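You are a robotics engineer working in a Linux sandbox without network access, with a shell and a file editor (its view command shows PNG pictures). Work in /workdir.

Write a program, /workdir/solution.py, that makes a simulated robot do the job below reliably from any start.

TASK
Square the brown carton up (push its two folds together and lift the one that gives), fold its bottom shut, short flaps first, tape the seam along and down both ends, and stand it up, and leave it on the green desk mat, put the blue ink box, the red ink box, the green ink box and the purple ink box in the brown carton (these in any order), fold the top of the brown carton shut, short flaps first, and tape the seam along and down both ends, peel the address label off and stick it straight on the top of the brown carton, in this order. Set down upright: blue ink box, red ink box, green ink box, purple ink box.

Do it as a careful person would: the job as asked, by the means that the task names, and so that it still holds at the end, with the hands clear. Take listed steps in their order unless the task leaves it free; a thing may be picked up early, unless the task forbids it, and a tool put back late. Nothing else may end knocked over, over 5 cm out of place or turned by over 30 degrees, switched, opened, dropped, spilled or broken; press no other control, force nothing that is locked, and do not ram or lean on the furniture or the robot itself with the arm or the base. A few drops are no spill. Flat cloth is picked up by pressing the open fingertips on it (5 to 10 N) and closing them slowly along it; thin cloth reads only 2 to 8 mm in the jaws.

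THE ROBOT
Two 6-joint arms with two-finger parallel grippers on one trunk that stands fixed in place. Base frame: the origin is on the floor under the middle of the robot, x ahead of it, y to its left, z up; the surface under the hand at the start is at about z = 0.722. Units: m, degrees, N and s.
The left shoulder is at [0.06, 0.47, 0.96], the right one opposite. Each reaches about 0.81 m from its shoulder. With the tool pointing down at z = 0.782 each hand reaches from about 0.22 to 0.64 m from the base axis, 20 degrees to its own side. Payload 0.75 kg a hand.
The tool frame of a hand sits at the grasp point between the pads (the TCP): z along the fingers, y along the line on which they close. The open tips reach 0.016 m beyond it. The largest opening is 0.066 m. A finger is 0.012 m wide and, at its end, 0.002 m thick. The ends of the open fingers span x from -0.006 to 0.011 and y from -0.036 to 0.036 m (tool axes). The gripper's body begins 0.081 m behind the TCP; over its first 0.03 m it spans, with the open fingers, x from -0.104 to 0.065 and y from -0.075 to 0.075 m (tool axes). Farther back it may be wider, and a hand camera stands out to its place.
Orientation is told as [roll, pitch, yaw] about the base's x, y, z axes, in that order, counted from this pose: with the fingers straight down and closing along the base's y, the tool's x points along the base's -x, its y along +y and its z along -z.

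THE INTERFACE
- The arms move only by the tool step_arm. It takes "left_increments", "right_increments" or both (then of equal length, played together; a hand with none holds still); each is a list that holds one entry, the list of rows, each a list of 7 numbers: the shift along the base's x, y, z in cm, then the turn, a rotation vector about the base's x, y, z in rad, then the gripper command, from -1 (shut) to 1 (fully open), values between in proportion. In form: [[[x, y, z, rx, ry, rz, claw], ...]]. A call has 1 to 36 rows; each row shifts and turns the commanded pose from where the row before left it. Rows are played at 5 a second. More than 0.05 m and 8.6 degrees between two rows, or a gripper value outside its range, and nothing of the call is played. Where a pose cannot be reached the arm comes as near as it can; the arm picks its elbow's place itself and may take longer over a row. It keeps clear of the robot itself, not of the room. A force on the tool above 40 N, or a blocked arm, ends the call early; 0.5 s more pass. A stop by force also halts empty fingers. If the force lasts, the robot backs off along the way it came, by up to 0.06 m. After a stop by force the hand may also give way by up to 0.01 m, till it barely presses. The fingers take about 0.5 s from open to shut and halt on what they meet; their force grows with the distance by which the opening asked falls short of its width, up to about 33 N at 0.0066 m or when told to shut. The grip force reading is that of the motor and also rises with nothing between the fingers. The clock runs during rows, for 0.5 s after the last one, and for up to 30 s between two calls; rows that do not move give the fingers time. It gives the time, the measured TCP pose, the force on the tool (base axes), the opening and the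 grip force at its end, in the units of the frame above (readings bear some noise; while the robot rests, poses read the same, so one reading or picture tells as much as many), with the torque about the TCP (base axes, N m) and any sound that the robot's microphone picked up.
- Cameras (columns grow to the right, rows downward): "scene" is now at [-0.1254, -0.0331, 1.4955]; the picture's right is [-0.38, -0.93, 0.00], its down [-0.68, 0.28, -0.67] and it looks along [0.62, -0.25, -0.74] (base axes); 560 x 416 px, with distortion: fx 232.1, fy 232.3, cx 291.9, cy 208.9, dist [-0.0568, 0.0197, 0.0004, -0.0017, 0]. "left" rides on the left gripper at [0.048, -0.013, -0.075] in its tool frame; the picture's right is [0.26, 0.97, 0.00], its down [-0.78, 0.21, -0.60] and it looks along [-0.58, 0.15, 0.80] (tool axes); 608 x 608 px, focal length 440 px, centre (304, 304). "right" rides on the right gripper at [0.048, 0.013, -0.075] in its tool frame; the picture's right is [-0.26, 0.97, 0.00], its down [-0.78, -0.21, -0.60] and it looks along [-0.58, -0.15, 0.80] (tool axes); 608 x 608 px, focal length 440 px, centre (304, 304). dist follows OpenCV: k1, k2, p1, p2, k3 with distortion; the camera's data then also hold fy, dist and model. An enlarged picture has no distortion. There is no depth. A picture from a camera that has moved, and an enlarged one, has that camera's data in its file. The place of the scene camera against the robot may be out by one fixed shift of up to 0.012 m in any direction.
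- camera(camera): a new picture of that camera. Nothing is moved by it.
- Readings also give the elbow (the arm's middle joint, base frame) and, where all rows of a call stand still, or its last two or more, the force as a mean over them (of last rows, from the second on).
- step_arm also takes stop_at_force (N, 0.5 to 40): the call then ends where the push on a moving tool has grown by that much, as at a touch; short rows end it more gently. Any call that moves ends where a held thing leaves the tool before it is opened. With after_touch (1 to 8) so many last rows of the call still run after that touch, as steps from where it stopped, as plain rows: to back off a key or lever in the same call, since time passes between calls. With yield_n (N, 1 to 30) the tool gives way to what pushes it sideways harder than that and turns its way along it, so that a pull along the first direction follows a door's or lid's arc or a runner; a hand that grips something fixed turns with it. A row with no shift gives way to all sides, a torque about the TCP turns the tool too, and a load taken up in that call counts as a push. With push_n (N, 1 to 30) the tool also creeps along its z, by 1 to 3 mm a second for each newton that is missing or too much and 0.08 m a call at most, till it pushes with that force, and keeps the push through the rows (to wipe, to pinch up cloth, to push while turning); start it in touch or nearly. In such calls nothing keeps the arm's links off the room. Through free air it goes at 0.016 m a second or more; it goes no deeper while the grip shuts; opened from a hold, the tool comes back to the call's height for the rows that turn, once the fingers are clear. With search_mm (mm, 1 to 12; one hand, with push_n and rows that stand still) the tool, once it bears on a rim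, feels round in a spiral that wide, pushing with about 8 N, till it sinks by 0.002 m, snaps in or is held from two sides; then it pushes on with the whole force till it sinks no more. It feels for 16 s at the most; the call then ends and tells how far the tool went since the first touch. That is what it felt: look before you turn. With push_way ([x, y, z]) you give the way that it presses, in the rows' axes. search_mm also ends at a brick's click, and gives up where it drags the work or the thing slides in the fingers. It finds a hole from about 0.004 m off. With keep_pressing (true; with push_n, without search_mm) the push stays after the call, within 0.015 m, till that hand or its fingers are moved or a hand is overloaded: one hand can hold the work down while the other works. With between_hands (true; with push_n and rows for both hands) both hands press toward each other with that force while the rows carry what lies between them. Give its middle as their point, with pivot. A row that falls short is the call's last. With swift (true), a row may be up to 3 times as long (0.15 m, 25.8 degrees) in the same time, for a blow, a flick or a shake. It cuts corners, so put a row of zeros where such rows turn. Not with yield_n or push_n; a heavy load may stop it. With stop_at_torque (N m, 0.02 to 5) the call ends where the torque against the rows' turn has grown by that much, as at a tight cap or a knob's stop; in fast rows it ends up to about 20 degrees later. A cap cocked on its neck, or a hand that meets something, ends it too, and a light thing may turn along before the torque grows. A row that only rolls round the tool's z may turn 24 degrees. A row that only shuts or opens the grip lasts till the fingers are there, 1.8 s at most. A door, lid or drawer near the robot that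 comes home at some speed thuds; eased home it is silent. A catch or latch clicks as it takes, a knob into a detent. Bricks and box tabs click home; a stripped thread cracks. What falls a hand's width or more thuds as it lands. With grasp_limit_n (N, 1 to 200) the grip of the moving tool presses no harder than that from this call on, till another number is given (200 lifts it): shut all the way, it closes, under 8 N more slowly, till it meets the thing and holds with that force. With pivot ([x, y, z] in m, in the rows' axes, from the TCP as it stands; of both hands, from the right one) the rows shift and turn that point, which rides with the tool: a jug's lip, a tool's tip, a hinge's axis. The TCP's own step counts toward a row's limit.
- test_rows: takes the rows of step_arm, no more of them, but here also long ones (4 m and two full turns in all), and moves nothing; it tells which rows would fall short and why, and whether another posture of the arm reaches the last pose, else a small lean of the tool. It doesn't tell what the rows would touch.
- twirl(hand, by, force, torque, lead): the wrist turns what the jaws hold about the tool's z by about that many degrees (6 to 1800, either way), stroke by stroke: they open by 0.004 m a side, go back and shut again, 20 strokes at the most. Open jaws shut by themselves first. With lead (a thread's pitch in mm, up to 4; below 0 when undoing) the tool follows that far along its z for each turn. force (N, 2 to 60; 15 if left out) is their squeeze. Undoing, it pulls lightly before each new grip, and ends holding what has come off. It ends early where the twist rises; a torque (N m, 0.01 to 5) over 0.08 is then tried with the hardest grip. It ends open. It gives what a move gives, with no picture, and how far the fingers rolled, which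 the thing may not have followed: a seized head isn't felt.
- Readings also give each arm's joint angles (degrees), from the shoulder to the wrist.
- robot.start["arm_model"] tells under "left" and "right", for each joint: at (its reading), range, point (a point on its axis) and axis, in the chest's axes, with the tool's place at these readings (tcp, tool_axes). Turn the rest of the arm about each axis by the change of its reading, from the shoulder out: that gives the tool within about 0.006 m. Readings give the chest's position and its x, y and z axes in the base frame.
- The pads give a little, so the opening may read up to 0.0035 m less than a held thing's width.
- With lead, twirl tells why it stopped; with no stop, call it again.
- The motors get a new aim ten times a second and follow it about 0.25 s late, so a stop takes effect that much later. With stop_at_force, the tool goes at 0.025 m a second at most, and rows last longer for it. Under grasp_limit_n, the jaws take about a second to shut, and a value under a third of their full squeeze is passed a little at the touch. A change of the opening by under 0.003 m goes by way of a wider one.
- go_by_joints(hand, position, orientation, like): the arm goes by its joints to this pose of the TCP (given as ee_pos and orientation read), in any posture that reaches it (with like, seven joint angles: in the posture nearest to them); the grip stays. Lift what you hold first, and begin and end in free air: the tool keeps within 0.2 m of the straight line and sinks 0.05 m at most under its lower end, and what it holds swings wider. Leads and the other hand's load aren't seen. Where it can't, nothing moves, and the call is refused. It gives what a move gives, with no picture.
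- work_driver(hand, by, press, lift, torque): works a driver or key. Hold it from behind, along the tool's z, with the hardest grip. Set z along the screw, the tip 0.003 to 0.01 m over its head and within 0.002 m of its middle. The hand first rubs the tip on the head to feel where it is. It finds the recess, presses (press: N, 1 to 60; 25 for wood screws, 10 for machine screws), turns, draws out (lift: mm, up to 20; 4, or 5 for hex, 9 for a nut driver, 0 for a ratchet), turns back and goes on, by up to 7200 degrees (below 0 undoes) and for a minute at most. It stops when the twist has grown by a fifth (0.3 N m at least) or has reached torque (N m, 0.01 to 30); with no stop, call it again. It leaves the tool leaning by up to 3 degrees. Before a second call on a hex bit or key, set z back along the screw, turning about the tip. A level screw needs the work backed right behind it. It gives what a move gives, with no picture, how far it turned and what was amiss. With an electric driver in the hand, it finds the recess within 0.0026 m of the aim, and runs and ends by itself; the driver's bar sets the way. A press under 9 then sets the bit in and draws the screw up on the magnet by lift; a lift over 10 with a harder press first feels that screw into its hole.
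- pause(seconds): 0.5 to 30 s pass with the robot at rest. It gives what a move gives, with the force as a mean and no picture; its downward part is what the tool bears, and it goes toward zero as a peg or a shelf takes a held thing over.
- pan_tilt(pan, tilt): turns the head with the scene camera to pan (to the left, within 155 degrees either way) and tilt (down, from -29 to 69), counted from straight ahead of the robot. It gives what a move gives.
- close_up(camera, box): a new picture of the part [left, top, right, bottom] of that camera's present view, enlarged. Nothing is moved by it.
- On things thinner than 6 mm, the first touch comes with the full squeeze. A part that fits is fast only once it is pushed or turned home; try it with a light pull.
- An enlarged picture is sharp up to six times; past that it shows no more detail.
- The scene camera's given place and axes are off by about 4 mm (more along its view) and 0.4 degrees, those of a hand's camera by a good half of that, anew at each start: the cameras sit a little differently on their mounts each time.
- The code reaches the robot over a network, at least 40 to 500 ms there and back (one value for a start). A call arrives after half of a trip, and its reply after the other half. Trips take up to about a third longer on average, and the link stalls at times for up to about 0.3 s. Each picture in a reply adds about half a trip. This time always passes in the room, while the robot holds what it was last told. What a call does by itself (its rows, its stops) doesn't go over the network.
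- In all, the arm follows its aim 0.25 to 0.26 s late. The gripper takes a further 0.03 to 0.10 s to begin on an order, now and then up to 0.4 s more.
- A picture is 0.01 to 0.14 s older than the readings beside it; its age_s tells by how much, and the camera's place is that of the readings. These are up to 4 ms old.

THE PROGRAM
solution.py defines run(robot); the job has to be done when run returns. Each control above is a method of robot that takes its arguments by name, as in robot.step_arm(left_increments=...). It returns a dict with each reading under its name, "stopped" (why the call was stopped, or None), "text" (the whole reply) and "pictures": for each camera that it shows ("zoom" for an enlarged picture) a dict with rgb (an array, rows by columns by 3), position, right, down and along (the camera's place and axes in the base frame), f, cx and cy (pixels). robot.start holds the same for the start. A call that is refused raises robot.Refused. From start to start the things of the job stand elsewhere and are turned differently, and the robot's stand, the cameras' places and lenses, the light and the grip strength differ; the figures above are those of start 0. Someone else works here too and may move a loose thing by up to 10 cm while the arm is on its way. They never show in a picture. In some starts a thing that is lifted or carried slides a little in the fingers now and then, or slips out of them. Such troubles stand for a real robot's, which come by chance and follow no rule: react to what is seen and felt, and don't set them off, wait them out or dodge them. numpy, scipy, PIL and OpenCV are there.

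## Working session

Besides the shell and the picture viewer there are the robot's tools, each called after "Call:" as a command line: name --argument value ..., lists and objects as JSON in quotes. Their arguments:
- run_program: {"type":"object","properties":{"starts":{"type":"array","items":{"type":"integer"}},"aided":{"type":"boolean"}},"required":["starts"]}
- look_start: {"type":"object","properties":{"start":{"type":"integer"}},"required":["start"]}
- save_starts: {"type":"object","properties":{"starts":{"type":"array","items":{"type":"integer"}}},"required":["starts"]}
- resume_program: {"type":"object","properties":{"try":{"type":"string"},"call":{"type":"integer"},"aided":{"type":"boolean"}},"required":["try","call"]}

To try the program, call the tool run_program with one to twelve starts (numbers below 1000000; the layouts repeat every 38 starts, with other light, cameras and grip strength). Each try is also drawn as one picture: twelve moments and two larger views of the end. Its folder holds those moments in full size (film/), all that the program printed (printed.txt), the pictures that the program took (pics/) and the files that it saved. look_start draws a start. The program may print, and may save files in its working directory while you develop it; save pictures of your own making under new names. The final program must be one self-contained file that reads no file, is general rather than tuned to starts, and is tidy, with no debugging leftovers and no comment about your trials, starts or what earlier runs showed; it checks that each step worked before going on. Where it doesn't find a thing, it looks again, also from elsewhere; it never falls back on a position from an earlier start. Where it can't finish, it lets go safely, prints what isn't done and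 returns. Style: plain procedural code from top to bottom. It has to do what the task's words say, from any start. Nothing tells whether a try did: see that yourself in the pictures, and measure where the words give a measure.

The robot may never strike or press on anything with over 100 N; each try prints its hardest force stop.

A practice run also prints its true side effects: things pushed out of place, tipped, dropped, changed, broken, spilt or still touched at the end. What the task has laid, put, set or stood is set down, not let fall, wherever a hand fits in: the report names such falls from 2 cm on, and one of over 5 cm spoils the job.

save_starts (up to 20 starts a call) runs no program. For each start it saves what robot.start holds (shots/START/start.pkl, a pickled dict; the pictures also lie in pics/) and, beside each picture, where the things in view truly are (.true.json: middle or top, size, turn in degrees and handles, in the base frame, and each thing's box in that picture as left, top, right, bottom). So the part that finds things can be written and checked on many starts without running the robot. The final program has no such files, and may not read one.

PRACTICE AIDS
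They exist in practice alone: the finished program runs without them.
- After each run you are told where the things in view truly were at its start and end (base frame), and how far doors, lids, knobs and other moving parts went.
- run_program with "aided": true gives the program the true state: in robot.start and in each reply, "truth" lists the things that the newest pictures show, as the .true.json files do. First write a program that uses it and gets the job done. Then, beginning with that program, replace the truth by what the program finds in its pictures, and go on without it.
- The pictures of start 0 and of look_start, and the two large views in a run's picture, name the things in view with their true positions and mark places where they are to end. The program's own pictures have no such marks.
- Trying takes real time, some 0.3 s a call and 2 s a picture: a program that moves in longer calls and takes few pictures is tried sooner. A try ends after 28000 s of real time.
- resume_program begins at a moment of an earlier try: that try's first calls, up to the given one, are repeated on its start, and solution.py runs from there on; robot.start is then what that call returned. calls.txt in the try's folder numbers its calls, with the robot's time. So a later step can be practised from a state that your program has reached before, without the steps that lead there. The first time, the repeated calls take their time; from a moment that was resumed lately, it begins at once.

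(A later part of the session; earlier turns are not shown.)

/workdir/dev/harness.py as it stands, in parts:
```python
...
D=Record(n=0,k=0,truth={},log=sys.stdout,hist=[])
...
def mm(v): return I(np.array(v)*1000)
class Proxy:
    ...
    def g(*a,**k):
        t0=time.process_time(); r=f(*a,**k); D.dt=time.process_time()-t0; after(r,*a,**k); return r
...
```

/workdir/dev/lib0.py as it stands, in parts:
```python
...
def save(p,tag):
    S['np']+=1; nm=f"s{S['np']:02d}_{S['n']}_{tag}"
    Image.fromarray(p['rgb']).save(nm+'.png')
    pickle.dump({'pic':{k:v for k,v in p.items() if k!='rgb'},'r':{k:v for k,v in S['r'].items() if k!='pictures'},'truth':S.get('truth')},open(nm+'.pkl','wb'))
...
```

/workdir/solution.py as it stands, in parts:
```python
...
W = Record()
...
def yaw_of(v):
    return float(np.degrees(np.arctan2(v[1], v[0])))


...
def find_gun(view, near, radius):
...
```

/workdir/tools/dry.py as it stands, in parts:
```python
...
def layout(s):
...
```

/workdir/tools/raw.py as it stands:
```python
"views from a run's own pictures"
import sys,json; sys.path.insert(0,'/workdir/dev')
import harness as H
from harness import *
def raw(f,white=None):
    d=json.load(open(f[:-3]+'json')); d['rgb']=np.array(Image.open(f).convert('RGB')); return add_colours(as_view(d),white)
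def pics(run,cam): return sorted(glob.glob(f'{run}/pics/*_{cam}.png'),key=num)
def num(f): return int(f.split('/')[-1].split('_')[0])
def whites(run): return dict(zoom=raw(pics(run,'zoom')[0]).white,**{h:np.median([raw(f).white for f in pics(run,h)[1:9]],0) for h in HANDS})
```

Call:
run_program --starts '[286,287,288,289,290,291,292,293,294,295,296,297]'

```text
start 286: the program ran to its end; ended at 1889 s after 956 calls; force stops 0; side effects: none; picture: runs/082_start286/film.png
truly, at the start (base frame, m): brown carton middle [0.415, -0.135, 0.724], turned -91.0 degrees; green desk mat top [0.47, -0.14, 0.722], turned -90.0 degrees; blue ink box middle [0.368, 0.081, 0.752], turned -18.0 degrees; brown carton inside top [0.366, -0.134, 0.795], turned -91.0 degrees; red ink box middle [0.355, 0.149, 0.751], turned -1.0 degrees; green ink box middle [0.445, 0.112, 0.751], turned -93.0 degrees; purple ink box middle [0.465, 0.205, 0.751], turned -164.0 degrees; address label middle [0.583, 0.143, 0.795], turned -93.0 degrees; brown carton left bottom flap middle [0.329, -0.103, 0.73], turned to 0.0 degrees (shut 90.0, open 0.0); brown carton front bottom flap middle [0.324, -0.133, 0.724], turned to 0.0 degrees (shut 90.0, open 0.0); brown carton left wall middle [0.416, -0.105, 0.73], turned to 2.0 degrees (shut 90.0, open 0.0); brown carton left top flap middle [0.504, -0.107, 0.73], turned to 0.0 degrees (shut 90.0, open 0.0); brown carton back bottom flap middle [0.321, -0.273, 0.733], turned to 0.0 degrees (shut 90.0, open 0.0); brown carton front top flap middle [0.507, -0.137, 0.724], turned to 0.0 degrees (shut 90.0, open 0.0); brown carton back wall middle [0.412, -0.275, 0.733], turned to 178.0 degrees (shut 90.0, open 0.0); label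 feeder middle [0.623, 0.141, 0.757], turned -93.0 degrees
truly, at the end (base frame, m): blue ink box middle [0.453, -0.141, 0.756], turned -117.0 degrees; green ink box middle [0.404, -0.114, 0.76], turned -117.0 degrees; address label middle [0.471, -0.092, 0.837], turned -117.0 degrees
truly, parts that move: brown carton left bottom flap turns from 90 (shut) to 0 (open) degrees: 0 at the start, 0 to 142.6 on the way, 89.7 at the end; brown carton front bottom flap turns from 90 (shut) to 0 (open) degrees: 0 at the start, 0 to 90.3 on the way, 90 at the end; brown carton left wall turns from 90 (shut) to 0 (open) degrees: 2 at the start, 2 to 135 on the way, 88 at the end; brown carton left top flap turns from 90 (shut) to 0 (open) degrees: 0 at the start, -101.6 to 114.1 on the way, 90 at the end; brown carton back bottom flap turns from 90 (shut) to 0 (open) degrees: 0 at the start, 0 to 90.6 on the way, 90 at the end; brown carton front top flap turns from 90 (shut) to 0 (open) degrees: 0 at the start, -117 to 90.4 on the way, 90.3 at the end; brown carton back wall turns from 90 (shut) to 0 (open) degrees: 178 at the start, 45 to 178 on the way, 92 at the end; brown carton back top flap turns from 90 (shut) to 0 (open) degrees: 0 at the start, -107.2 to 90.4 on the way, 90.2 at the end
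The job is done.

start 287: the program ran to its end; ended at 2103 s after 1038 calls; force stops 0; side effects: none; picture: runs/082_start287/film.png
truly, at the start (base frame, m): brown carton middle [0.419, -0.259, 0.724], turned -24.0 degrees; green desk mat top [0.42, -0.24, 0.722], turned -90.0 degrees; blue ink box middle [0.503, -0.082, 0.753], turned -113.0 degrees; brown carton inside top [0.399, -0.305, 0.795], turned -24.0 degrees; red ink box middle [0.284, 0.067, 0.751], turned 88.0 degrees; green ink box middle [0.287, -0.121, 0.753], turned -86.0 degrees; purple ink box middle [0.399, 0.028, 0.751], turned 159.0 degrees; address label middle [0.498, 0.039, 0.795], turned -93.0 degrees; brown carton left bottom flap middle [0.356, -0.327, 0.73], turned to 0.0 degrees (shut 90.0, open 0.0); brown carton front bottom flap middle [0.382, -0.343, 0.724], turned to 0.0 degrees (shut 90.0, open 0.0); brown carton left wall middle [0.391, -0.247, 0.73], turned to 2.0 degrees (shut 90.0, open 0.0); label feeder middle [0.538, 0.037, 0.757], turned -93.0 degrees; brown carton back bottom flap middle [0.509, -0.4, 0.733], turned to 0.0 degrees (shut 90.0, open 0.0); brown carton back wall middle [0.547, -0.316, 0.733], turned to 178.0 degrees (shut 90.0, open 0.0); red tape gun middle [0.481, -0.559, 0.749], turned 18.0 degrees; brown carton left top flap middle [0.427, -0.167, 0.73], turned to 0.0 degrees (shut 90.0, open 0.0)
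truly, at the end (base frame, m): brown carton middle [0.454, -0.104, 0.779], turned -35.0 degrees; green ink box middle [0.359, -0.164, 0.76], turned -35.0 degrees; purple ink box middle [0.389, -0.123, 0.76], turned 55.0 degrees; address label middle [0.426, -0.142, 0.837], turned -123.0 degrees
truly, parts that move: brown carton left bottom flap turns from 90 (shut) to 0 (open) degrees: 0 at the start, 0 to 142.5 on the way, 89.7 at the end; brown carton front bottom flap turns from 90 (shut) to 0 (open) degrees: 0 at the start, -4 to 90.4 on the way, 90 at the end; brown carton left wall turns from 90 (shut) to 0 (open) degrees: 2 at the start, 2 to 135 on the way, 89.4 at the end; brown carton back bottom flap turns from 90 (shut) to 0 (open) degrees: 0 at the start, -4.1 to 91.2 on the way, 90 at the end; brown carton back wall turns from 90 (shut) to 0 (open) degrees: 178 at the start, 45 to 178 on the way, 90.6 at the end; brown carton left top flap turns from 90 (shut) to 0 (open) degrees: 0 at the start, -100.3 to 122.2 on the way, 90 at the end; brown carton front top flap turns from 90 (shut) to 0 (open) degrees: 0 at the start, -121.4 to 90.6 on the way, 90.3 at the end; brown carton back top flap turns from 90 (shut) to 0 (open) degrees: 0 at the start, -109.1 to 90.8 on the way, 90.2 at the end
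The job is done.

start 288: the program ran to its end; ended at 2012 s after 1032 calls; force stops 0; side effects: none; picture: runs/082_start288/film.png
truly, at the start (base frame, m): green desk mat top [0.42, -0.19, 0.722], turned -90.0 degrees; blue ink box middle [0.277, 0.066, 0.751], turned -94.0 degrees; brown carton inside top [0.416, -0.104, 0.795], turned -116.0 degrees; red ink box middle [0.273, 0.18, 0.751], turned 167.0 degrees; green ink box middle [0.357, 0.063, 0.751], turned -167.0 degrees; purple ink box middle [0.414, 0.128, 0.751], turned 95.0 degrees; address label middle [0.506, 0.11, 0.795], turned -90.0 degrees; brown carton back bottom flap middle [0.317, -0.212, 0.733], turned to 0.0 degrees (shut 90.0, open 0.0); brown carton back wall middle [0.399, -0.252, 0.733], turned to 178.0 degrees (shut 90.0, open 0.0); brown carton front bottom flap middle [0.378, -0.086, 0.724], turned to 0.0 degrees (shut 90.0, open 0.0); brown carton left bottom flap middle [0.395, -0.06, 0.73], turned to 0.0 degrees (shut 90.0, open 0.0); brown carton left wall middle [0.473, -0.099, 0.73], turned to 2.0 degrees (shut 90.0, open 0.0); brown carton back top flap middle [0.481, -0.292, 0.733], turned to 0.0 degrees (shut 90.0, open 0.0); brown carton front top flap middle [0.542, -0.166, 0.724], turned to 0.0 degrees (shut 90.0, open 0.0); brown carton left top flap middle [0.552, -0.137, 0.73], turned to 0.0 degrees (shut 90.0, open 0.0); label feeder middle [0.546, 0.11, 0.757], turned -90.0 degrees
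truly, at the end (base frame, m): brown carton middle [0.445, -0.061, 0.779], turned -31.0 degrees; blue ink box middle [0.384, -0.083, 0.76], turned -32.0 degrees; green ink box middle [0.355, -0.131, 0.76], turned -122.0 degrees; purple ink box middle [0.4, -0.158, 0.756], turned 59.0 degrees; address label middle [0.417, -0.106, 0.837], turned -121.0 degrees
truly, parts that move: brown carton back bottom flap turns from 90 (shut) to 0 (open) degrees: 0 at the start, 0 to 90.9 on the way, 90 at the end; brown carton back wall turns from 90 (shut) to 0 (open) degrees: 178 at the start, 45 to 178 on the way, 91.3 at the end; brown carton front bottom flap turns from 90 (shut) to 0 (open) degrees: 0 at the start, 0 to 90.3 on the way, 90 at the end; brown carton left bottom flap turns from 90 (shut) to 0 (open) degrees: 0 at the start, 0 to 142.8 on the way, 89.7 at the end; brown carton left wall turns from 90 (shut) to 0 (open) degrees: 2 at the start, 2 to 135 on the way, 88.7 at the end; brown carton back top flap turns from 90 (shut) to 0 (open) degrees: 0 at the start, -108.7 to 90.4 on the way, 90.1 at the end; brown carton front top flap turns from 90 (shut) to 0 (open) degrees: 0 at the start, -116.1 to 90.4 on the way, 90.3 at the end; brown carton left top flap turns from 90 (shut) to 0 (open) degrees: 0 at the start, -101.1 to 114.5 on the way, 90 at the end
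The job is done.

start 289: the program ran to its end; ended at 2176 s after 964 calls; force stops 0; side effects: none; picture: runs/082_start289/film.png
truly, at the start (base frame, m): brown carton middle [0.431, -0.134, 0.724], turned -75.0 degrees; green desk mat top [0.47, -0.14, 0.722], turned -90.0 degrees; blue ink box middle [0.393, 0.118, 0.751], turned -172.0 degrees; brown carton inside top [0.383, -0.147, 0.795], turned -75.0 degrees; red ink box middle [0.322, 0.164, 0.751], turned -86.0 degrees; green ink box middle [0.576, 0.026, 0.753], turned 169.0 degrees; purple ink box middle [0.479, 0.209, 0.751], turned 124.0 degrees; address label middle [0.575, 0.161, 0.795], turned -106.0 degrees; brown carton left wall middle [0.423, -0.105, 0.73], turned to 2.0 degrees (shut 90.0, open 0.0); brown carton left bottom flap middle [0.339, -0.128, 0.73], turned to 0.0 degrees (shut 90.0, open 0.0); brown carton front bottom flap middle [0.343, -0.158, 0.724], turned to 0.0 degrees (shut 90.0, open 0.0); brown carton left top flap middle [0.507, -0.082, 0.73], turned to 0.0 degrees (shut 90.0, open 0.0); brown carton front top flap middle [0.519, -0.11, 0.724], turned to 0.0 degrees (shut 90.0, open 0.0); brown carton back wall middle [0.468, -0.269, 0.733], turned to 178.0 degrees (shut 90.0, open 0.0); brown carton back bottom flap middle [0.38, -0.293, 0.733], turned to 0.0 degrees (shut 90.0, open 0.0); brown carton back top flap middle [0.556, -0.245, 0.733], turned to 0.0 degrees (shut 90.0, open 0.0)
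truly, at the end (base frame, m): green ink box middle [0.403, -0.109, 0.76], turned 147.0 degrees; purple ink box middle [0.45, -0.137, 0.756], turned 148.0 degrees; address label middle [0.469, -0.089, 0.837], turned -121.0 degrees
truly, parts that move: brown carton left wall turns from 90 (shut) to 0 (open) degrees: 2 at the start, 2 to 135 on the way, 88.7 at the end; brown carton left bottom flap turns from 90 (shut) to 0 (open) degrees: 0 at the start, 0 to 143 on the way, 89.7 at the end; brown carton front bottom flap turns from 90 (shut) to 0 (open) degrees: 0 at the start, 0 to 90.3 on the way, 90 at the end; brown carton left top flap turns from 90 (shut) to 0 (open) degrees: 0 at the start, -97.1 to 113.9 on the way, 90 at the end; brown carton front top flap turns from 90 (shut) to 0 (open) degrees: 0 at the start, -117.8 to 90.4 on the way, 90.3 at the end; brown carton back wall turns from 90 (shut) to 0 (open) degrees: 178 at the start, 45 to 178 on the way, 91.3 at the end; brown carton back bottom flap turns from 90 (shut) to 0 (open) degrees: 0 at the start, 0 to 90.9 on the way, 90 at the end; brown carton back top flap turns from 90 (shut) to 0 (open) degrees: 0 at the start, -108.5 to 90.4 on the way, 90.1 at the end
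The job is done.

start 290: the program ran to its end; ended at 2555 s after 1056 calls; force stops 0; side effects: none; picture: runs/082_start290/film.png
truly, at the start (base frame, m): brown carton middle [0.431, -0.092, 0.724], turned -78.0 degrees; green desk mat top [0.42, -0.09, 0.722], turned -90.0 degrees; blue ink box middle [0.334, 0.164, 0.751], turned -167.0 degrees; brown carton inside top [0.383, -0.102, 0.795], turned -78.0 degrees; red ink box middle [0.44, 0.202, 0.751], turned 171.0 degrees; green ink box middle [0.407, 0.126, 0.752], turned -129.0 degrees; purple ink box middle [0.553, 0.109, 0.753], turned -23.0 degrees; address label middle [0.542, 0.223, 0.795], turned -80.0 degrees; brown carton left bottom flap middle [0.339, -0.081, 0.73], turned to 0.0 degrees (shut 90.0, open 0.0); brown carton front bottom flap middle [0.342, -0.111, 0.724], turned to 0.0 degrees (shut 90.0, open 0.0); label feeder middle [0.582, 0.23, 0.757], turned -80.0 degrees; brown carton left wall middle [0.425, -0.062, 0.73], turned to 2.0 degrees (shut 90.0, open 0.0); brown carton back bottom flap middle [0.372, -0.248, 0.733], turned to 0.0 degrees (shut 90.0, open 0.0); brown carton left top flap middle [0.51, -0.043, 0.73], turned to 0.0 degrees (shut 90.0, open 0.0); brown carton back wall middle [0.461, -0.228, 0.733], turned to 178.0 degrees (shut 90.0, open 0.0); brown carton front top flap middle [0.52, -0.072, 0.724], turned to 0.0 degrees (shut 90.0, open 0.0)
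truly, at the end (base frame, m): brown carton middle [0.448, -0.057, 0.779], turned -32.0 degrees; blue ink box middle [0.354, -0.121, 0.76], turned 148.0 degrees; green ink box middle [0.403, -0.152, 0.756], turned 59.0 degrees; address label middle [0.422, -0.096, 0.837], turned -120.0 degrees
truly, parts that move: brown carton left bottom flap turns from 90 (shut) to 0 (open) degrees: 0 at the start, 0 to 143.2 on the way, 89.7 at the end; brown carton front bottom flap turns from 90 (shut) to 0 (open) degrees: 0 at the start, -1.7 to 90.3 on the way, 90 at the end; brown carton left wall turns from 90 (shut) to 0 (open) degrees: 2 at the start, 2 to 135 on the way, 88 at the end; brown carton back bottom flap turns from 90 (shut) to 0 (open) degrees: 0 at the start, -2 to 90.4 on the way, 90 at the end; brown carton left top flap turns from 90 (shut) to 0 (open) degrees: 0 at the start, -95.7 to 110.6 on the way, 90 at the end; brown carton back wall turns from 90 (shut) to 0 (open) degrees: 178 at the start, 45 to 178 on the way, 92 at the end; brown carton front top flap turns from 90 (shut) to 0 (open) degrees: 0 at the start, -113.2 to 90.4 on the way, 90.3 at the end; brown carton back top flap turns from 90 (shut) to 0 (open) degrees: 0 at the start, -109.9 to 90.4 on the way, 90.3 at the end
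Beginning the step again: something has slipped out of the fingers
Beginning the step again: something has slipped out of the fingers
The job is done.

start 291: the program ran to its end; ended at 2146 s after 1097 calls; force stops 0; side effects: none; picture: runs/082_start291/film.png
truly, at the start (base frame, m): brown carton middle [0.495, -0.053, 0.724], turned -84.0 degrees; green desk mat top [0.52, -0.09, 0.722], turned -90.0 degrees; blue ink box middle [0.382, 0.194, 0.751], turned 108.0 degrees; brown carton inside top [0.445, -0.058, 0.795], turned -84.0 degrees; red ink box middle [0.417, 0.272, 0.751], turned -136.0 degrees; green ink box middle [0.506, 0.158, 0.751], turned -175.0 degrees; purple ink box middle [0.525, 0.231, 0.751], turned -56.0 degrees; address label middle [0.632, 0.205, 0.795], turned -69.0 degrees; brown carton left bottom flap middle [0.405, -0.032, 0.73], turned to 0.0 degrees (shut 90.0, open 0.0); brown carton front bottom flap middle [0.404, -0.062, 0.724], turned to 0.0 degrees (shut 90.0, open 0.0); label feeder middle [0.67, 0.219, 0.757], turned -69.0 degrees; brown carton back bottom flap middle [0.418, -0.201, 0.733], turned to 0.0 degrees (shut 90.0, open 0.0); brown carton left wall middle [0.492, -0.023, 0.73], turned to 2.0 degrees (shut 90.0, open 0.0); brown carton left top flap middle [0.579, -0.014, 0.73], turned to 0.0 degrees (shut 90.0, open 0.0); brown carton back wall middle [0.509, -0.192, 0.733], turned to 178.0 degrees (shut 90.0, open 0.0); brown carton front top flap middle [0.586, -0.043, 0.724], turned to 0.0 degrees (shut 90.0, open 0.0)
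truly, at the end (base frame, m): brown carton middle [0.552, -0.084, 0.779], turned -35.0 degrees; blue ink box middle [0.459, -0.148, 0.76], turned 141.0 degrees; address label middle [0.517, -0.126, 0.837], turned -124.0 degrees
truly, parts that move: brown carton left bottom flap turns from 90 (shut) to 0 (open) degrees: 0 at the start, 0 to 143.3 on the way, 89.7 at the end; brown carton front bottom flap turns from 90 (shut) to 0 (open) degrees: 0 at the start, 0 to 90.4 on the way, 90 at the end; brown carton back bottom flap turns from 90 (shut) to 0 (open) degrees: 0 at the start, 0 to 90.5 on the way, 90 at the end; brown carton left wall turns from 90 (shut) to 0 (open) degrees: 2 at the start, 2 to 135 on the way, 88.1 at the end; brown carton left top flap turns from 90 (shut) to 0 (open) degrees: 0 at the start, -96.8 to 113.4 on the way, 90 at the end; brown carton back wall turns from 90 (shut) to 0 (open) degrees: 178 at the start, 45 to 178 on the way, 91.9 at the end; brown carton front top flap turns from 90 (shut) to 0 (open) degrees: 0 at the start, -117.7 to 90.4 on the way, 90.3 at the end; brown carton back top flap turns from 90 (shut) to 0 (open) degrees: 0 at the start, -110 to 90.4 on the way, 90 at the end
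The job is done.

start 292: the program ran to its end; ended at 2615 s after 1250 calls; force stops 0; side effects: none; picture: runs/082_start292/film.png
truly, at the start (base frame, m): brown carton middle [0.372, -0.27, 0.724], turned -93.0 degrees; green desk mat top [0.42, -0.24, 0.722], turned -90.0 degrees; blue ink box middle [0.323, 0.066, 0.751], turned -16.0 degrees; brown carton inside top [0.322, -0.268, 0.795], turned -93.0 degrees; red ink box middle [0.283, 0.138, 0.751], turned 118.0 degrees; green ink box middle [0.399, 0.026, 0.751], turned -81.0 degrees; purple ink box middle [0.396, 0.109, 0.751], turned 15.0 degrees; address label middle [0.506, 0.089, 0.795], turned -90.0 degrees; label feeder middle [0.547, 0.089, 0.757], turned -90.0 degrees; brown carton left bottom flap middle [0.286, -0.235, 0.73], turned to 0.0 degrees (shut 90.0, open 0.0); brown carton left wall middle [0.373, -0.24, 0.73], turned to 2.0 degrees (shut 90.0, open 0.0); brown carton front bottom flap middle [0.28, -0.265, 0.724], turned to 0.0 degrees (shut 90.0, open 0.0); brown carton left top flap middle [0.461, -0.245, 0.73], turned to 0.0 degrees (shut 90.0, open 0.0); brown carton front top flap middle [0.463, -0.276, 0.724], turned to 0.0 degrees (shut 90.0, open 0.0); brown carton back wall middle [0.364, -0.41, 0.733], turned to 178.0 degrees (shut 90.0, open 0.0); brown carton back bottom flap middle [0.273, -0.405, 0.733], turned to 0.0 degrees (shut 90.0, open 0.0)
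truly, at the end (base frame, m): brown carton middle [0.461, -0.105, 0.779], turned -33.0 degrees; green ink box middle [0.414, -0.201, 0.756], turned 59.0 degrees; purple ink box middle [0.442, -0.154, 0.756], turned -122.0 degrees; address label middle [0.434, -0.144, 0.837], turned -122.0 degrees
truly, parts that move: brown carton left bottom flap turns from 90 (shut) to 0 (open) degrees: 0 at the start, 0 to 142.9 on the way, 89.7 at the end; brown carton left wall turns from 90 (shut) to 0 (open) degrees: 2 at the start, 2 to 135 on the way, 88 at the end; brown carton front bottom flap turns from 90 (shut) to 0 (open) degrees: 0 at the start, -1.7 to 90.3 on the way, 90 at the end; brown carton left top flap turns from 90 (shut) to 0 (open) degrees: 0 at the start, -98.7 to 118.4 on the way, 90 at the end; brown carton front top flap turns from 90 (shut) to 0 (open) degrees: 0 at the start, -120.8 to 90.4 on the way, 90.3 at the end; brown carton back wall turns from 90 (shut) to 0 (open) degrees: 178 at the start, 45 to 178 on the way, 92 at the end; brown carton back bottom flap turns from 90 (shut) to 0 (open) degrees: 0 at the start, -2.1 to 90.4 on the way, 90 at the end; brown carton back top flap turns from 90 (shut) to 0 (open) degrees: 0 at the start, -109.2 to 90.4 on the way, 90.2 at the end
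Beginning the step again: the tape does not cover the whole seam
Beginning the step again: the tape does not cover the whole seam
Beginning the step again: something has slipped out of the fingers
The job is done.

start 293: the program ran to its end; ended at 2183 s after 995 calls; force stops 0; side effects: none; picture: runs/082_start293/film.png
truly, at the start (base frame, m): green desk mat top [0.42, -0.09, 0.722], turned -90.0 degrees; blue ink box middle [0.289, 0.103, 0.753], turned 99.0 degrees; brown carton inside top [0.404, -0.029, 0.795], turned -108.0 degrees; red ink box middle [0.349, 0.248, 0.751], turned -132.0 degrees; green ink box middle [0.447, 0.2, 0.751], turned 59.0 degrees; purple ink box middle [0.428, 0.287, 0.751], turned -159.0 degrees; address label middle [0.584, 0.227, 0.795], turned -107.0 degrees; label feeder middle [0.622, 0.215, 0.757], turned -107.0 degrees; brown carton back bottom flap middle [0.322, -0.15, 0.733], turned to 0.0 degrees (shut 90.0, open 0.0); brown carton front bottom flap middle [0.364, -0.016, 0.724], turned to 0.0 degrees (shut 90.0, open 0.0); brown carton left bottom flap middle [0.377, 0.011, 0.73], turned to 0.0 degrees (shut 90.0, open 0.0); brown carton back wall middle [0.409, -0.177, 0.733], turned to 178.0 degrees (shut 90.0, open 0.0); brown carton left wall middle [0.461, -0.015, 0.73], turned to 2.0 degrees (shut 90.0, open 0.0); brown carton back top flap middle [0.496, -0.205, 0.733], turned to 0.0 degrees (shut 90.0, open 0.0); brown carton left top flap middle [0.544, -0.042, 0.73], turned to 0.0 degrees (shut 90.0, open 0.0); brown carton front top flap middle [0.538, -0.072, 0.724], turned to 0.0 degrees (shut 90.0, open 0.0)
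truly, at the end (base frame, m): purple ink box middle [0.365, -0.104, 0.76], turned 148.0 degrees; address label middle [0.433, -0.085, 0.837], turned -121.0 degrees
truly, parts that move: brown carton back bottom flap turns from 90 (shut) to 0 (open) degrees: 0 at the start, 0 to 90.8 on the way, 90 at the end; brown carton front bottom flap turns from 90 (shut) to 0 (open) degrees: 0 at the start, 0 to 90.3 on the way, 90 at the end; brown carton left bottom flap turns from 90 (shut) to 0 (open) degrees: 0 at the start, 0 to 143.4 on the way, 89.7 at the end; brown carton back wall turns from 90 (shut) to 0 (open) degrees: 178 at the start, 45 to 178 on the way, 91.4 at the end; brown carton left wall turns from 90 (shut) to 0 (open) degrees: 2 at the start, 2 to 135 on the way, 88.6 at the end; brown carton back top flap turns from 90 (shut) to 0 (open) degrees: 0 at the start, -106.4 to 90.4 on the way, 90.1 at the end; brown carton left top flap turns from 90 (shut) to 0 (open) degrees: 0 at the start, -97.9 to 114.6 on the way, 90 at the end; brown carton front top flap turns from 90 (shut) to 0 (open) degrees: 0 at the start, -120.5 to 90.4 on the way, 90.3 at the end
The job is done.

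start 294: the program ran to its end; ended at 1933 s after 958 calls; force stops 0; side effects: none; picture: runs/082_start294/film.png
truly, at the start (base frame, m): brown carton middle [0.449, -0.015, 0.724], turned -97.0 degrees; green desk mat top [0.42, -0.09, 0.722], turned -90.0 degrees; blue ink box middle [0.296, 0.148, 0.751], turned -164.0 degrees; brown carton inside top [0.399, -0.009, 0.795], turned -97.0 degrees; red ink box middle [0.299, 0.253, 0.751], turned -2.0 degrees; green ink box middle [0.468, 0.159, 0.751], turned -91.0 degrees; purple ink box middle [0.402, 0.25, 0.751], turned -151.0 degrees; address label middle [0.531, 0.234, 0.795], turned -86.0 degrees; brown carton back bottom flap middle [0.342, -0.143, 0.733], turned to 0.0 degrees (shut 90.0, open 0.0); brown carton front bottom flap middle [0.358, -0.004, 0.724], turned to 0.0 degrees (shut 90.0, open 0.0); brown carton back wall middle [0.433, -0.154, 0.733], turned to 178.0 degrees (shut 90.0, open 0.0); brown carton left bottom flap middle [0.365, 0.025, 0.73], turned to 0.0 degrees (shut 90.0, open 0.0); brown carton left wall middle [0.452, 0.015, 0.73], turned to 2.0 degrees (shut 90.0, open 0.0); brown carton back top flap middle [0.523, -0.164, 0.733], turned to 0.0 degrees (shut 90.0, open 0.0); brown carton front top flap middle [0.539, -0.025, 0.724], turned to 0.0 degrees (shut 90.0, open 0.0); brown carton left top flap middle [0.539, 0.005, 0.73], turned to 0.0 degrees (shut 90.0, open 0.0)
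truly, at the end (base frame, m): red ink box middle [0.403, -0.138, 0.756], turned -124.0 degrees; purple ink box middle [0.359, -0.107, 0.76], turned 146.0 degrees; address label middle [0.431, -0.087, 0.837], turned -123.0 degrees
truly, parts that move: brown carton back bottom flap turns from 90 (shut) to 0 (open) degrees: 0 at the start, 0 to 91.1 on the way, 90 at the end; brown carton front bottom flap turns from 90 (shut) to 0 (open) degrees: 0 at the start, 0 to 90.4 on the way, 90 at the end; brown carton back wall turns from 90 (shut) to 0 (open) degrees: 178 at the start, 45 to 178 on the way, 90.9 at the end; brown carton left bottom flap turns from 90 (shut) to 0 (open) degrees: 0 at the start, 0 to 142.4 on the way, 89.7 at the end; brown carton left wall turns from 90 (shut) to 0 (open) degrees: 2 at the start, 2 to 135 on the way, 89.1 at the end; brown carton back top flap turns from 90 (shut) to 0 (open) degrees: 0 at the start, -106.3 to 90.4 on the way, 90 at the end; brown carton front top flap turns from 90 (shut) to 0 (open) degrees: 0 at the start, -118.7 to 90.4 on the way, 90.3 at the end; brown carton left top flap turns from 90 (shut) to 0 (open) degrees: 0 at the start, -98.4 to 114.1 on the way, 90 at the end
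The job is done.

start 295: the program ran to its end; ended at 416 s after 254 calls; force stops 0; side effects: none; picture: runs/082_start295/film.png
truly, at the start (base frame, m): green desk mat top [0.47, -0.24, 0.722], turned -90.0 degrees; blue ink box middle [0.312, -0.056, 0.753], turned 29.0 degrees; brown carton inside top [0.465, -0.189, 0.795], turned -119.0 degrees; red ink box middle [0.366, 0.109, 0.751], turned -126.0 degrees; green ink box middle [0.429, 0.03, 0.751], turned -116.0 degrees; purple ink box middle [0.344, -0.14, 0.753], turned -89.0 degrees; address label middle [0.611, 0.062, 0.795], turned -88.0 degrees; brown carton back bottom flap middle [0.36, -0.291, 0.733], turned to 0.0 degrees (shut 90.0, open 0.0); brown carton back wall middle [0.44, -0.335, 0.733], turned to 178.0 degrees (shut 90.0, open 0.0); brown carton left bottom flap middle [0.446, -0.144, 0.73], turned to 0.0 degrees (shut 90.0, open 0.0); brown carton front bottom flap middle [0.428, -0.168, 0.724], turned to 0.0 degrees (shut 90.0, open 0.0); brown carton back top flap middle [0.52, -0.379, 0.733], turned to 0.0 degrees (shut 90.0, open 0.0); brown carton left wall middle [0.523, -0.186, 0.73], turned to 2.0 degrees (shut 90.0, open 0.0); label feeder middle [0.652, 0.063, 0.757], turned -88.0 degrees; brown carton front top flap middle [0.588, -0.257, 0.724], turned to 0.0 degrees (shut 90.0, open 0.0); brown carton left top flap middle [0.599, -0.229, 0.73], turned to 0.0 degrees (shut 90.0, open 0.0)
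truly, at the end (base frame, m): blue ink box middle [0.314, 0.136, 0.751], turned 71.0 degrees; red ink box middle [0.366, 0.109, 0.751], turned -126.0 degrees; green ink box middle [0.436, 0.134, 0.751], turned -90.0 degrees; purple ink box middle [0.517, 0.134, 0.751], turned 0.0 degrees; address label middle [0.611, 0.062, 0.795], turned -88.0 degrees
truly, parts that move: brown carton back bottom flap turns from 90 (shut) to 0 (open) degrees: 0 at the start, 0 to 0.2 on the way, 0.2 at the end; brown carton back wall turns from 90 (shut) to 0 (open) degrees: 178 at the start, 45 to 178 on the way, 106.1 at the end; brown carton left bottom flap turns from 90 (shut) to 0 (open) degrees: 0 at the start, 0 to 0 on the way, 0 at the end; brown carton front bottom flap turns from 90 (shut) to 0 (open) degrees: 0 at the start, 0 to 0.1 on the way, 0.1 at the end; brown carton back top flap turns from 90 (shut) to 0 (open) degrees: 0 at the start, 0 to 0 on the way, 0 at the end; brown carton left wall turns from 90 (shut) to 0 (open) degrees: 2 at the start, 2 to 135 on the way, 73.9 at the end; brown carton front top flap turns from 90 (shut) to 0 (open) degrees: 0 at the start, 0 to 1 on the way, 1 at the end; brown carton left top flap turns from 90 (shut) to 0 (open) degrees: 0 at the start, -0.9 to 0.6 on the way, 0.6 at the end
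Beginning the step again: there is no room to turn the carton
Beginning the step again: there is no room to turn the carton
Beginning the step again: there is no room to turn the carton
Beginning the step again: there is no room to turn the carton
Beginning the step again: there is no room to turn the carton
Beginning the step again: there is no room to turn the carton
Stopped: there is no room to turn the carton. Not done: fold its bottom shut; tape its bottom; stand it up; open its top; put the ink boxes in; fold its top shut; tape its top; stick the label on; leave it on the mat.

start 296: the program ran to its end; ended at 2232 s after 1045 calls; force stops 0; side effects: none; picture: runs/082_start296/film.png
truly, at the start (base frame, m): brown carton middle [0.491, -0.173, 0.724], turned -97.0 degrees; green desk mat top [0.47, -0.24, 0.722], turned -90.0 degrees; blue ink box middle [0.449, -0.016, 0.752], turned -66.0 degrees; brown carton inside top [0.442, -0.167, 0.795], turned -97.0 degrees; red ink box middle [0.368, 0.133, 0.751], turned -90.0 degrees; green ink box middle [0.414, 0.061, 0.751], turned -18.0 degrees; purple ink box middle [0.488, 0.073, 0.751], turned 177.0 degrees; address label middle [0.612, 0.042, 0.795], turned -84.0 degrees; brown carton back bottom flap middle [0.383, -0.301, 0.733], turned to 0.0 degrees (shut 90.0, open 0.0); brown carton front bottom flap middle [0.401, -0.162, 0.724], turned to 0.0 degrees (shut 90.0, open 0.0); brown carton left bottom flap middle [0.408, -0.132, 0.73], turned to 0.0 degrees (shut 90.0, open 0.0); brown carton back wall middle [0.474, -0.312, 0.733], turned to 178.0 degrees (shut 90.0, open 0.0); brown carton left wall middle [0.495, -0.144, 0.73], turned to 2.0 degrees (shut 90.0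, open 0.0); brown carton back top flap middle [0.564, -0.324, 0.733], turned to 0.0 degrees (shut 90.0, open 0.0); brown carton left top flap middle [0.582, -0.155, 0.73], turned to 0.0 degrees (shut 90.0, open 0.0); brown carton front top flap middle [0.582, -0.185, 0.724], turned to 0.0 degrees (shut 90.0, open 0.0)
truly, at the end (base frame, m): brown carton middle [0.527, -0.124, 0.779], turned -38.0 degrees; blue ink box middle [0.47, -0.21, 0.756], turned 52.0 degrees; red ink box middle [0.429, -0.18, 0.76], turned -129.0 degrees; purple ink box middle [0.501, -0.174, 0.756], turned 142.0 degrees; address label middle [0.497, -0.164, 0.837], turned -128.0 degrees
truly, parts that move: brown carton back bottom flap turns from 90 (shut) to 0 (open) degrees: 0 at the start, 0 to 91 on the way, 90 at the end; brown carton front bottom flap turns from 90 (shut) to 0 (open) degrees: 0 at the start, 0 to 90.4 on the way, 90 at the end; brown carton left bottom flap turns from 90 (shut) to 0 (open) degrees: 0 at the start, 0 to 143.1 on the way, 89.7 at the end; brown carton back wall turns from 90 (shut) to 0 (open) degrees: 178 at the start, 45 to 178 on the way, 90.8 at the end; brown carton left wall turns from 90 (shut) to 0 (open) degrees: 2 at the start, 2 to 135 on the way, 89.2 at the end; brown carton back top flap turns from 90 (shut) to 0 (open) degrees: 0 at the start, -107.9 to 90.5 on the way, 90.3 at the end; brown carton left top flap turns from 90 (shut) to 0 (open) degrees: 0 at the start, -96 to 114.8 on the way, 90 at the end; brown carton front top flap turns from 90 (shut) to 0 (open) degrees: 0 at the start, -121.2 to 90.4 on the way, 90.3 at the end
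Beginning the step again: something has slipped out of the fingers
Beginning the step again: something has slipped out of the fingers
The job is done.

start 297: the program ran to its end; ended at 2088 s after 957 calls; force stops 0; side effects: none; picture: runs/082_start297/film.png
truly, at the start (base frame, m): brown carton middle [0.407, -0.149, 0.724], turned -59.0 degrees; green desk mat top [0.42, -0.19, 0.722], turned -90.0 degrees; blue ink box middle [0.345, 0.083, 0.751], turned -66.0 degrees; brown carton inside top [0.365, -0.175, 0.795], turned -59.0 degrees; red ink box middle [0.302, 0.167, 0.751], turned 67.0 degrees; green ink box middle [0.424, 0.052, 0.751], turned -20.0 degrees; purple ink box middle [0.464, 0.135, 0.751], turned 135.0 degrees; address label middle [0.558, 0.105, 0.795], turned -102.0 degrees; brown carton left bottom flap middle [0.317, -0.168, 0.73], turned to 0.0 degrees (shut 90.0, open 0.0); brown carton left wall middle [0.392, -0.123, 0.73], turned to 2.0 degrees (shut 90.0, open 0.0); brown carton front bottom flap middle [0.329, -0.196, 0.724], turned to 0.0 degrees (shut 90.0, open 0.0); brown carton back bottom flap middle [0.4, -0.316, 0.733], turned to 0.0 degrees (shut 90.0, open 0.0); brown carton back wall middle [0.479, -0.27, 0.733], turned to 178.0 degrees (shut 90.0, open 0.0); brown carton left top flap middle [0.467, -0.079, 0.73], turned to 0.0 degrees (shut 90.0, open 0.0); brown carton front top flap middle [0.486, -0.103, 0.724], turned to 0.0 degrees (shut 90.0, open 0.0); brown carton back top flap middle [0.557, -0.223, 0.733], turned to 0.0 degrees (shut 90.0, open 0.0)
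truly, at the end (base frame, m): green desk mat top [0.42, -0.19, 0.722], turned -90.0 degrees; red ink box middle [0.395, -0.069, 0.76], turned 60.0 degrees; green ink box middle [0.367, -0.114, 0.76], turned -31.0 degrees; address label middle [0.432, -0.091, 0.837], turned -119.0 degrees
truly, parts that move: brown carton left bottom flap turns from 90 (shut) to 0 (open) degrees: 0 at the start, 0 to 143.2 on the way, 89.7 at the end; brown carton left wall turns from 90 (shut) to 0 (open) degrees: 2 at the start, 2 to 135 on the way, 88.2 at the end; brown carton front bottom flap turns from 90 (shut) to 0 (open) degrees: 0 at the start, 0 to 90.3 on the way, 90 at the end; brown carton back bottom flap turns from 90 (shut) to 0 (open) degrees: 0 at the start, 0 to 90.7 on the way, 90 at the end; brown carton back wall turns from 90 (shut) to 0 (open) degrees: 178 at the start, 45 to 178 on the way, 91.8 at the end; brown carton left top flap turns from 90 (shut) to 0 (open) degrees: 0 at the start, -97.7 to 111.8 on the way, 90 at the end; brown carton front top flap turns from 90 (shut) to 0 (open) degrees: 0 at the start, -119.2 to 90.4 on the way, 90.3 at the end; brown carton back top flap turns from 90 (shut) to 0 (open) degrees: 0 at the start, -107.9 to 90.4 on the way, 90 at the end
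The job is done.
```

```bash
cd /workdir; cp solution.py /tmp/solution_082.py; ls runs/082_start286/film; python3 - <<'E'
import glob
from PIL import Image, ImageDraw
num=lambda f:int(f.split('/')[-1].split('_')[0])
M=Image.new('RGB',(1600,1200))
for i,d in enumerate(sorted(glob.glob('runs/082_*'))):
    f=sorted(glob.glob(d+'/pics/*_zoom.png'),key=num)[-1 if '295' not in d else -6]
    im=Image.open(f).convert('RGB').resize((400,400)); ImageDraw.Draw(im).text((5,5),d[-3:],fill=(255,0,0)); M.paste(im,(400*(i%4),400*(i//4)))
M.save('pics/end082.png')
E
cat > /tmp/q2.py <<'E'
import sys; sys.path.insert(0,'/workdir/tools')
from raw import *
real=dict(fit=H.fit_carton)
import dry
os.chdir('/workdir'); D.log=sys.stdout
dry.layout(29); print('spot',W.spot,'label',W.label.p,'gun',W.gun.p)
r='runs/082_start295'; w=whites(r)
for x in pics(r,'zoom')[-12:]:
    v=raw(x,w['zoom']); g=find_gun(v,W.gun.p,.3); print(num(x),g and (mm(g.p),round(yaw_of(g.R[:,0]))))
E
python3 /tmp/q2.py; tail -60 runs/082_start295/calls.txt | awk '{printf "%s:%d:%s ", $1,$2,substr($4,1,2)}'
```

```text
00_0s.png
01_56s.png
02_104s.png
03_178s.png
04_281s.png
05_446s.png
06_631s.png
07_864s.png
08_1067s.png
09_1316s.png
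10_1537s.png
11_1889s.png
spot [ 0.425 -0.15   0.722] label [0.611 0.062 0.795] gun [ 0.525 -0.569  0.749]
281 ('533 -569 749', 17)
282 ('535 -569 749', 19)
283 None
284 None
285 None
286 None
287 ('533 -569 749', 16)
288 ('535 -569 749', 20)
289 None
290 None
291 None
292 None
195:335:st 196:336:st 197:337:st 198:339:st 199:342:st 200:343:st 201:344:st 202:345:st 203:346:st 204:348:st 205:349:st 206:350:st 207:352:st 208:352:cl 209:358:st 210:359:st 211:360:st 212:361:st 213:365:st 214:366:go 215:370:st 216:375:st 217:377:go 218:380:st 219:380:cl 220:382:cl 221:382:cl 222:383:cl 223:384:cl 224:385:cl 225:386:cl 226:388:cl 227:388:cl 228:389:cl 229:390:cl 230:391:cl 231:392:cl 232:393:cl 233:394:cl 234:395:cl 235:396:cl 236:397:cl 237:398:cl 238:400:cl 239:400:cl 240:401:cl 241:402:cl 242:403:cl 243:404:cl 244:406:cl 245:406:cl 246:407:cl 247:408:cl 248:409:cl 249:411:cl 250:412:cl 251:413:cl 252:413:cl 253:414:cl 254:415:cl 
```

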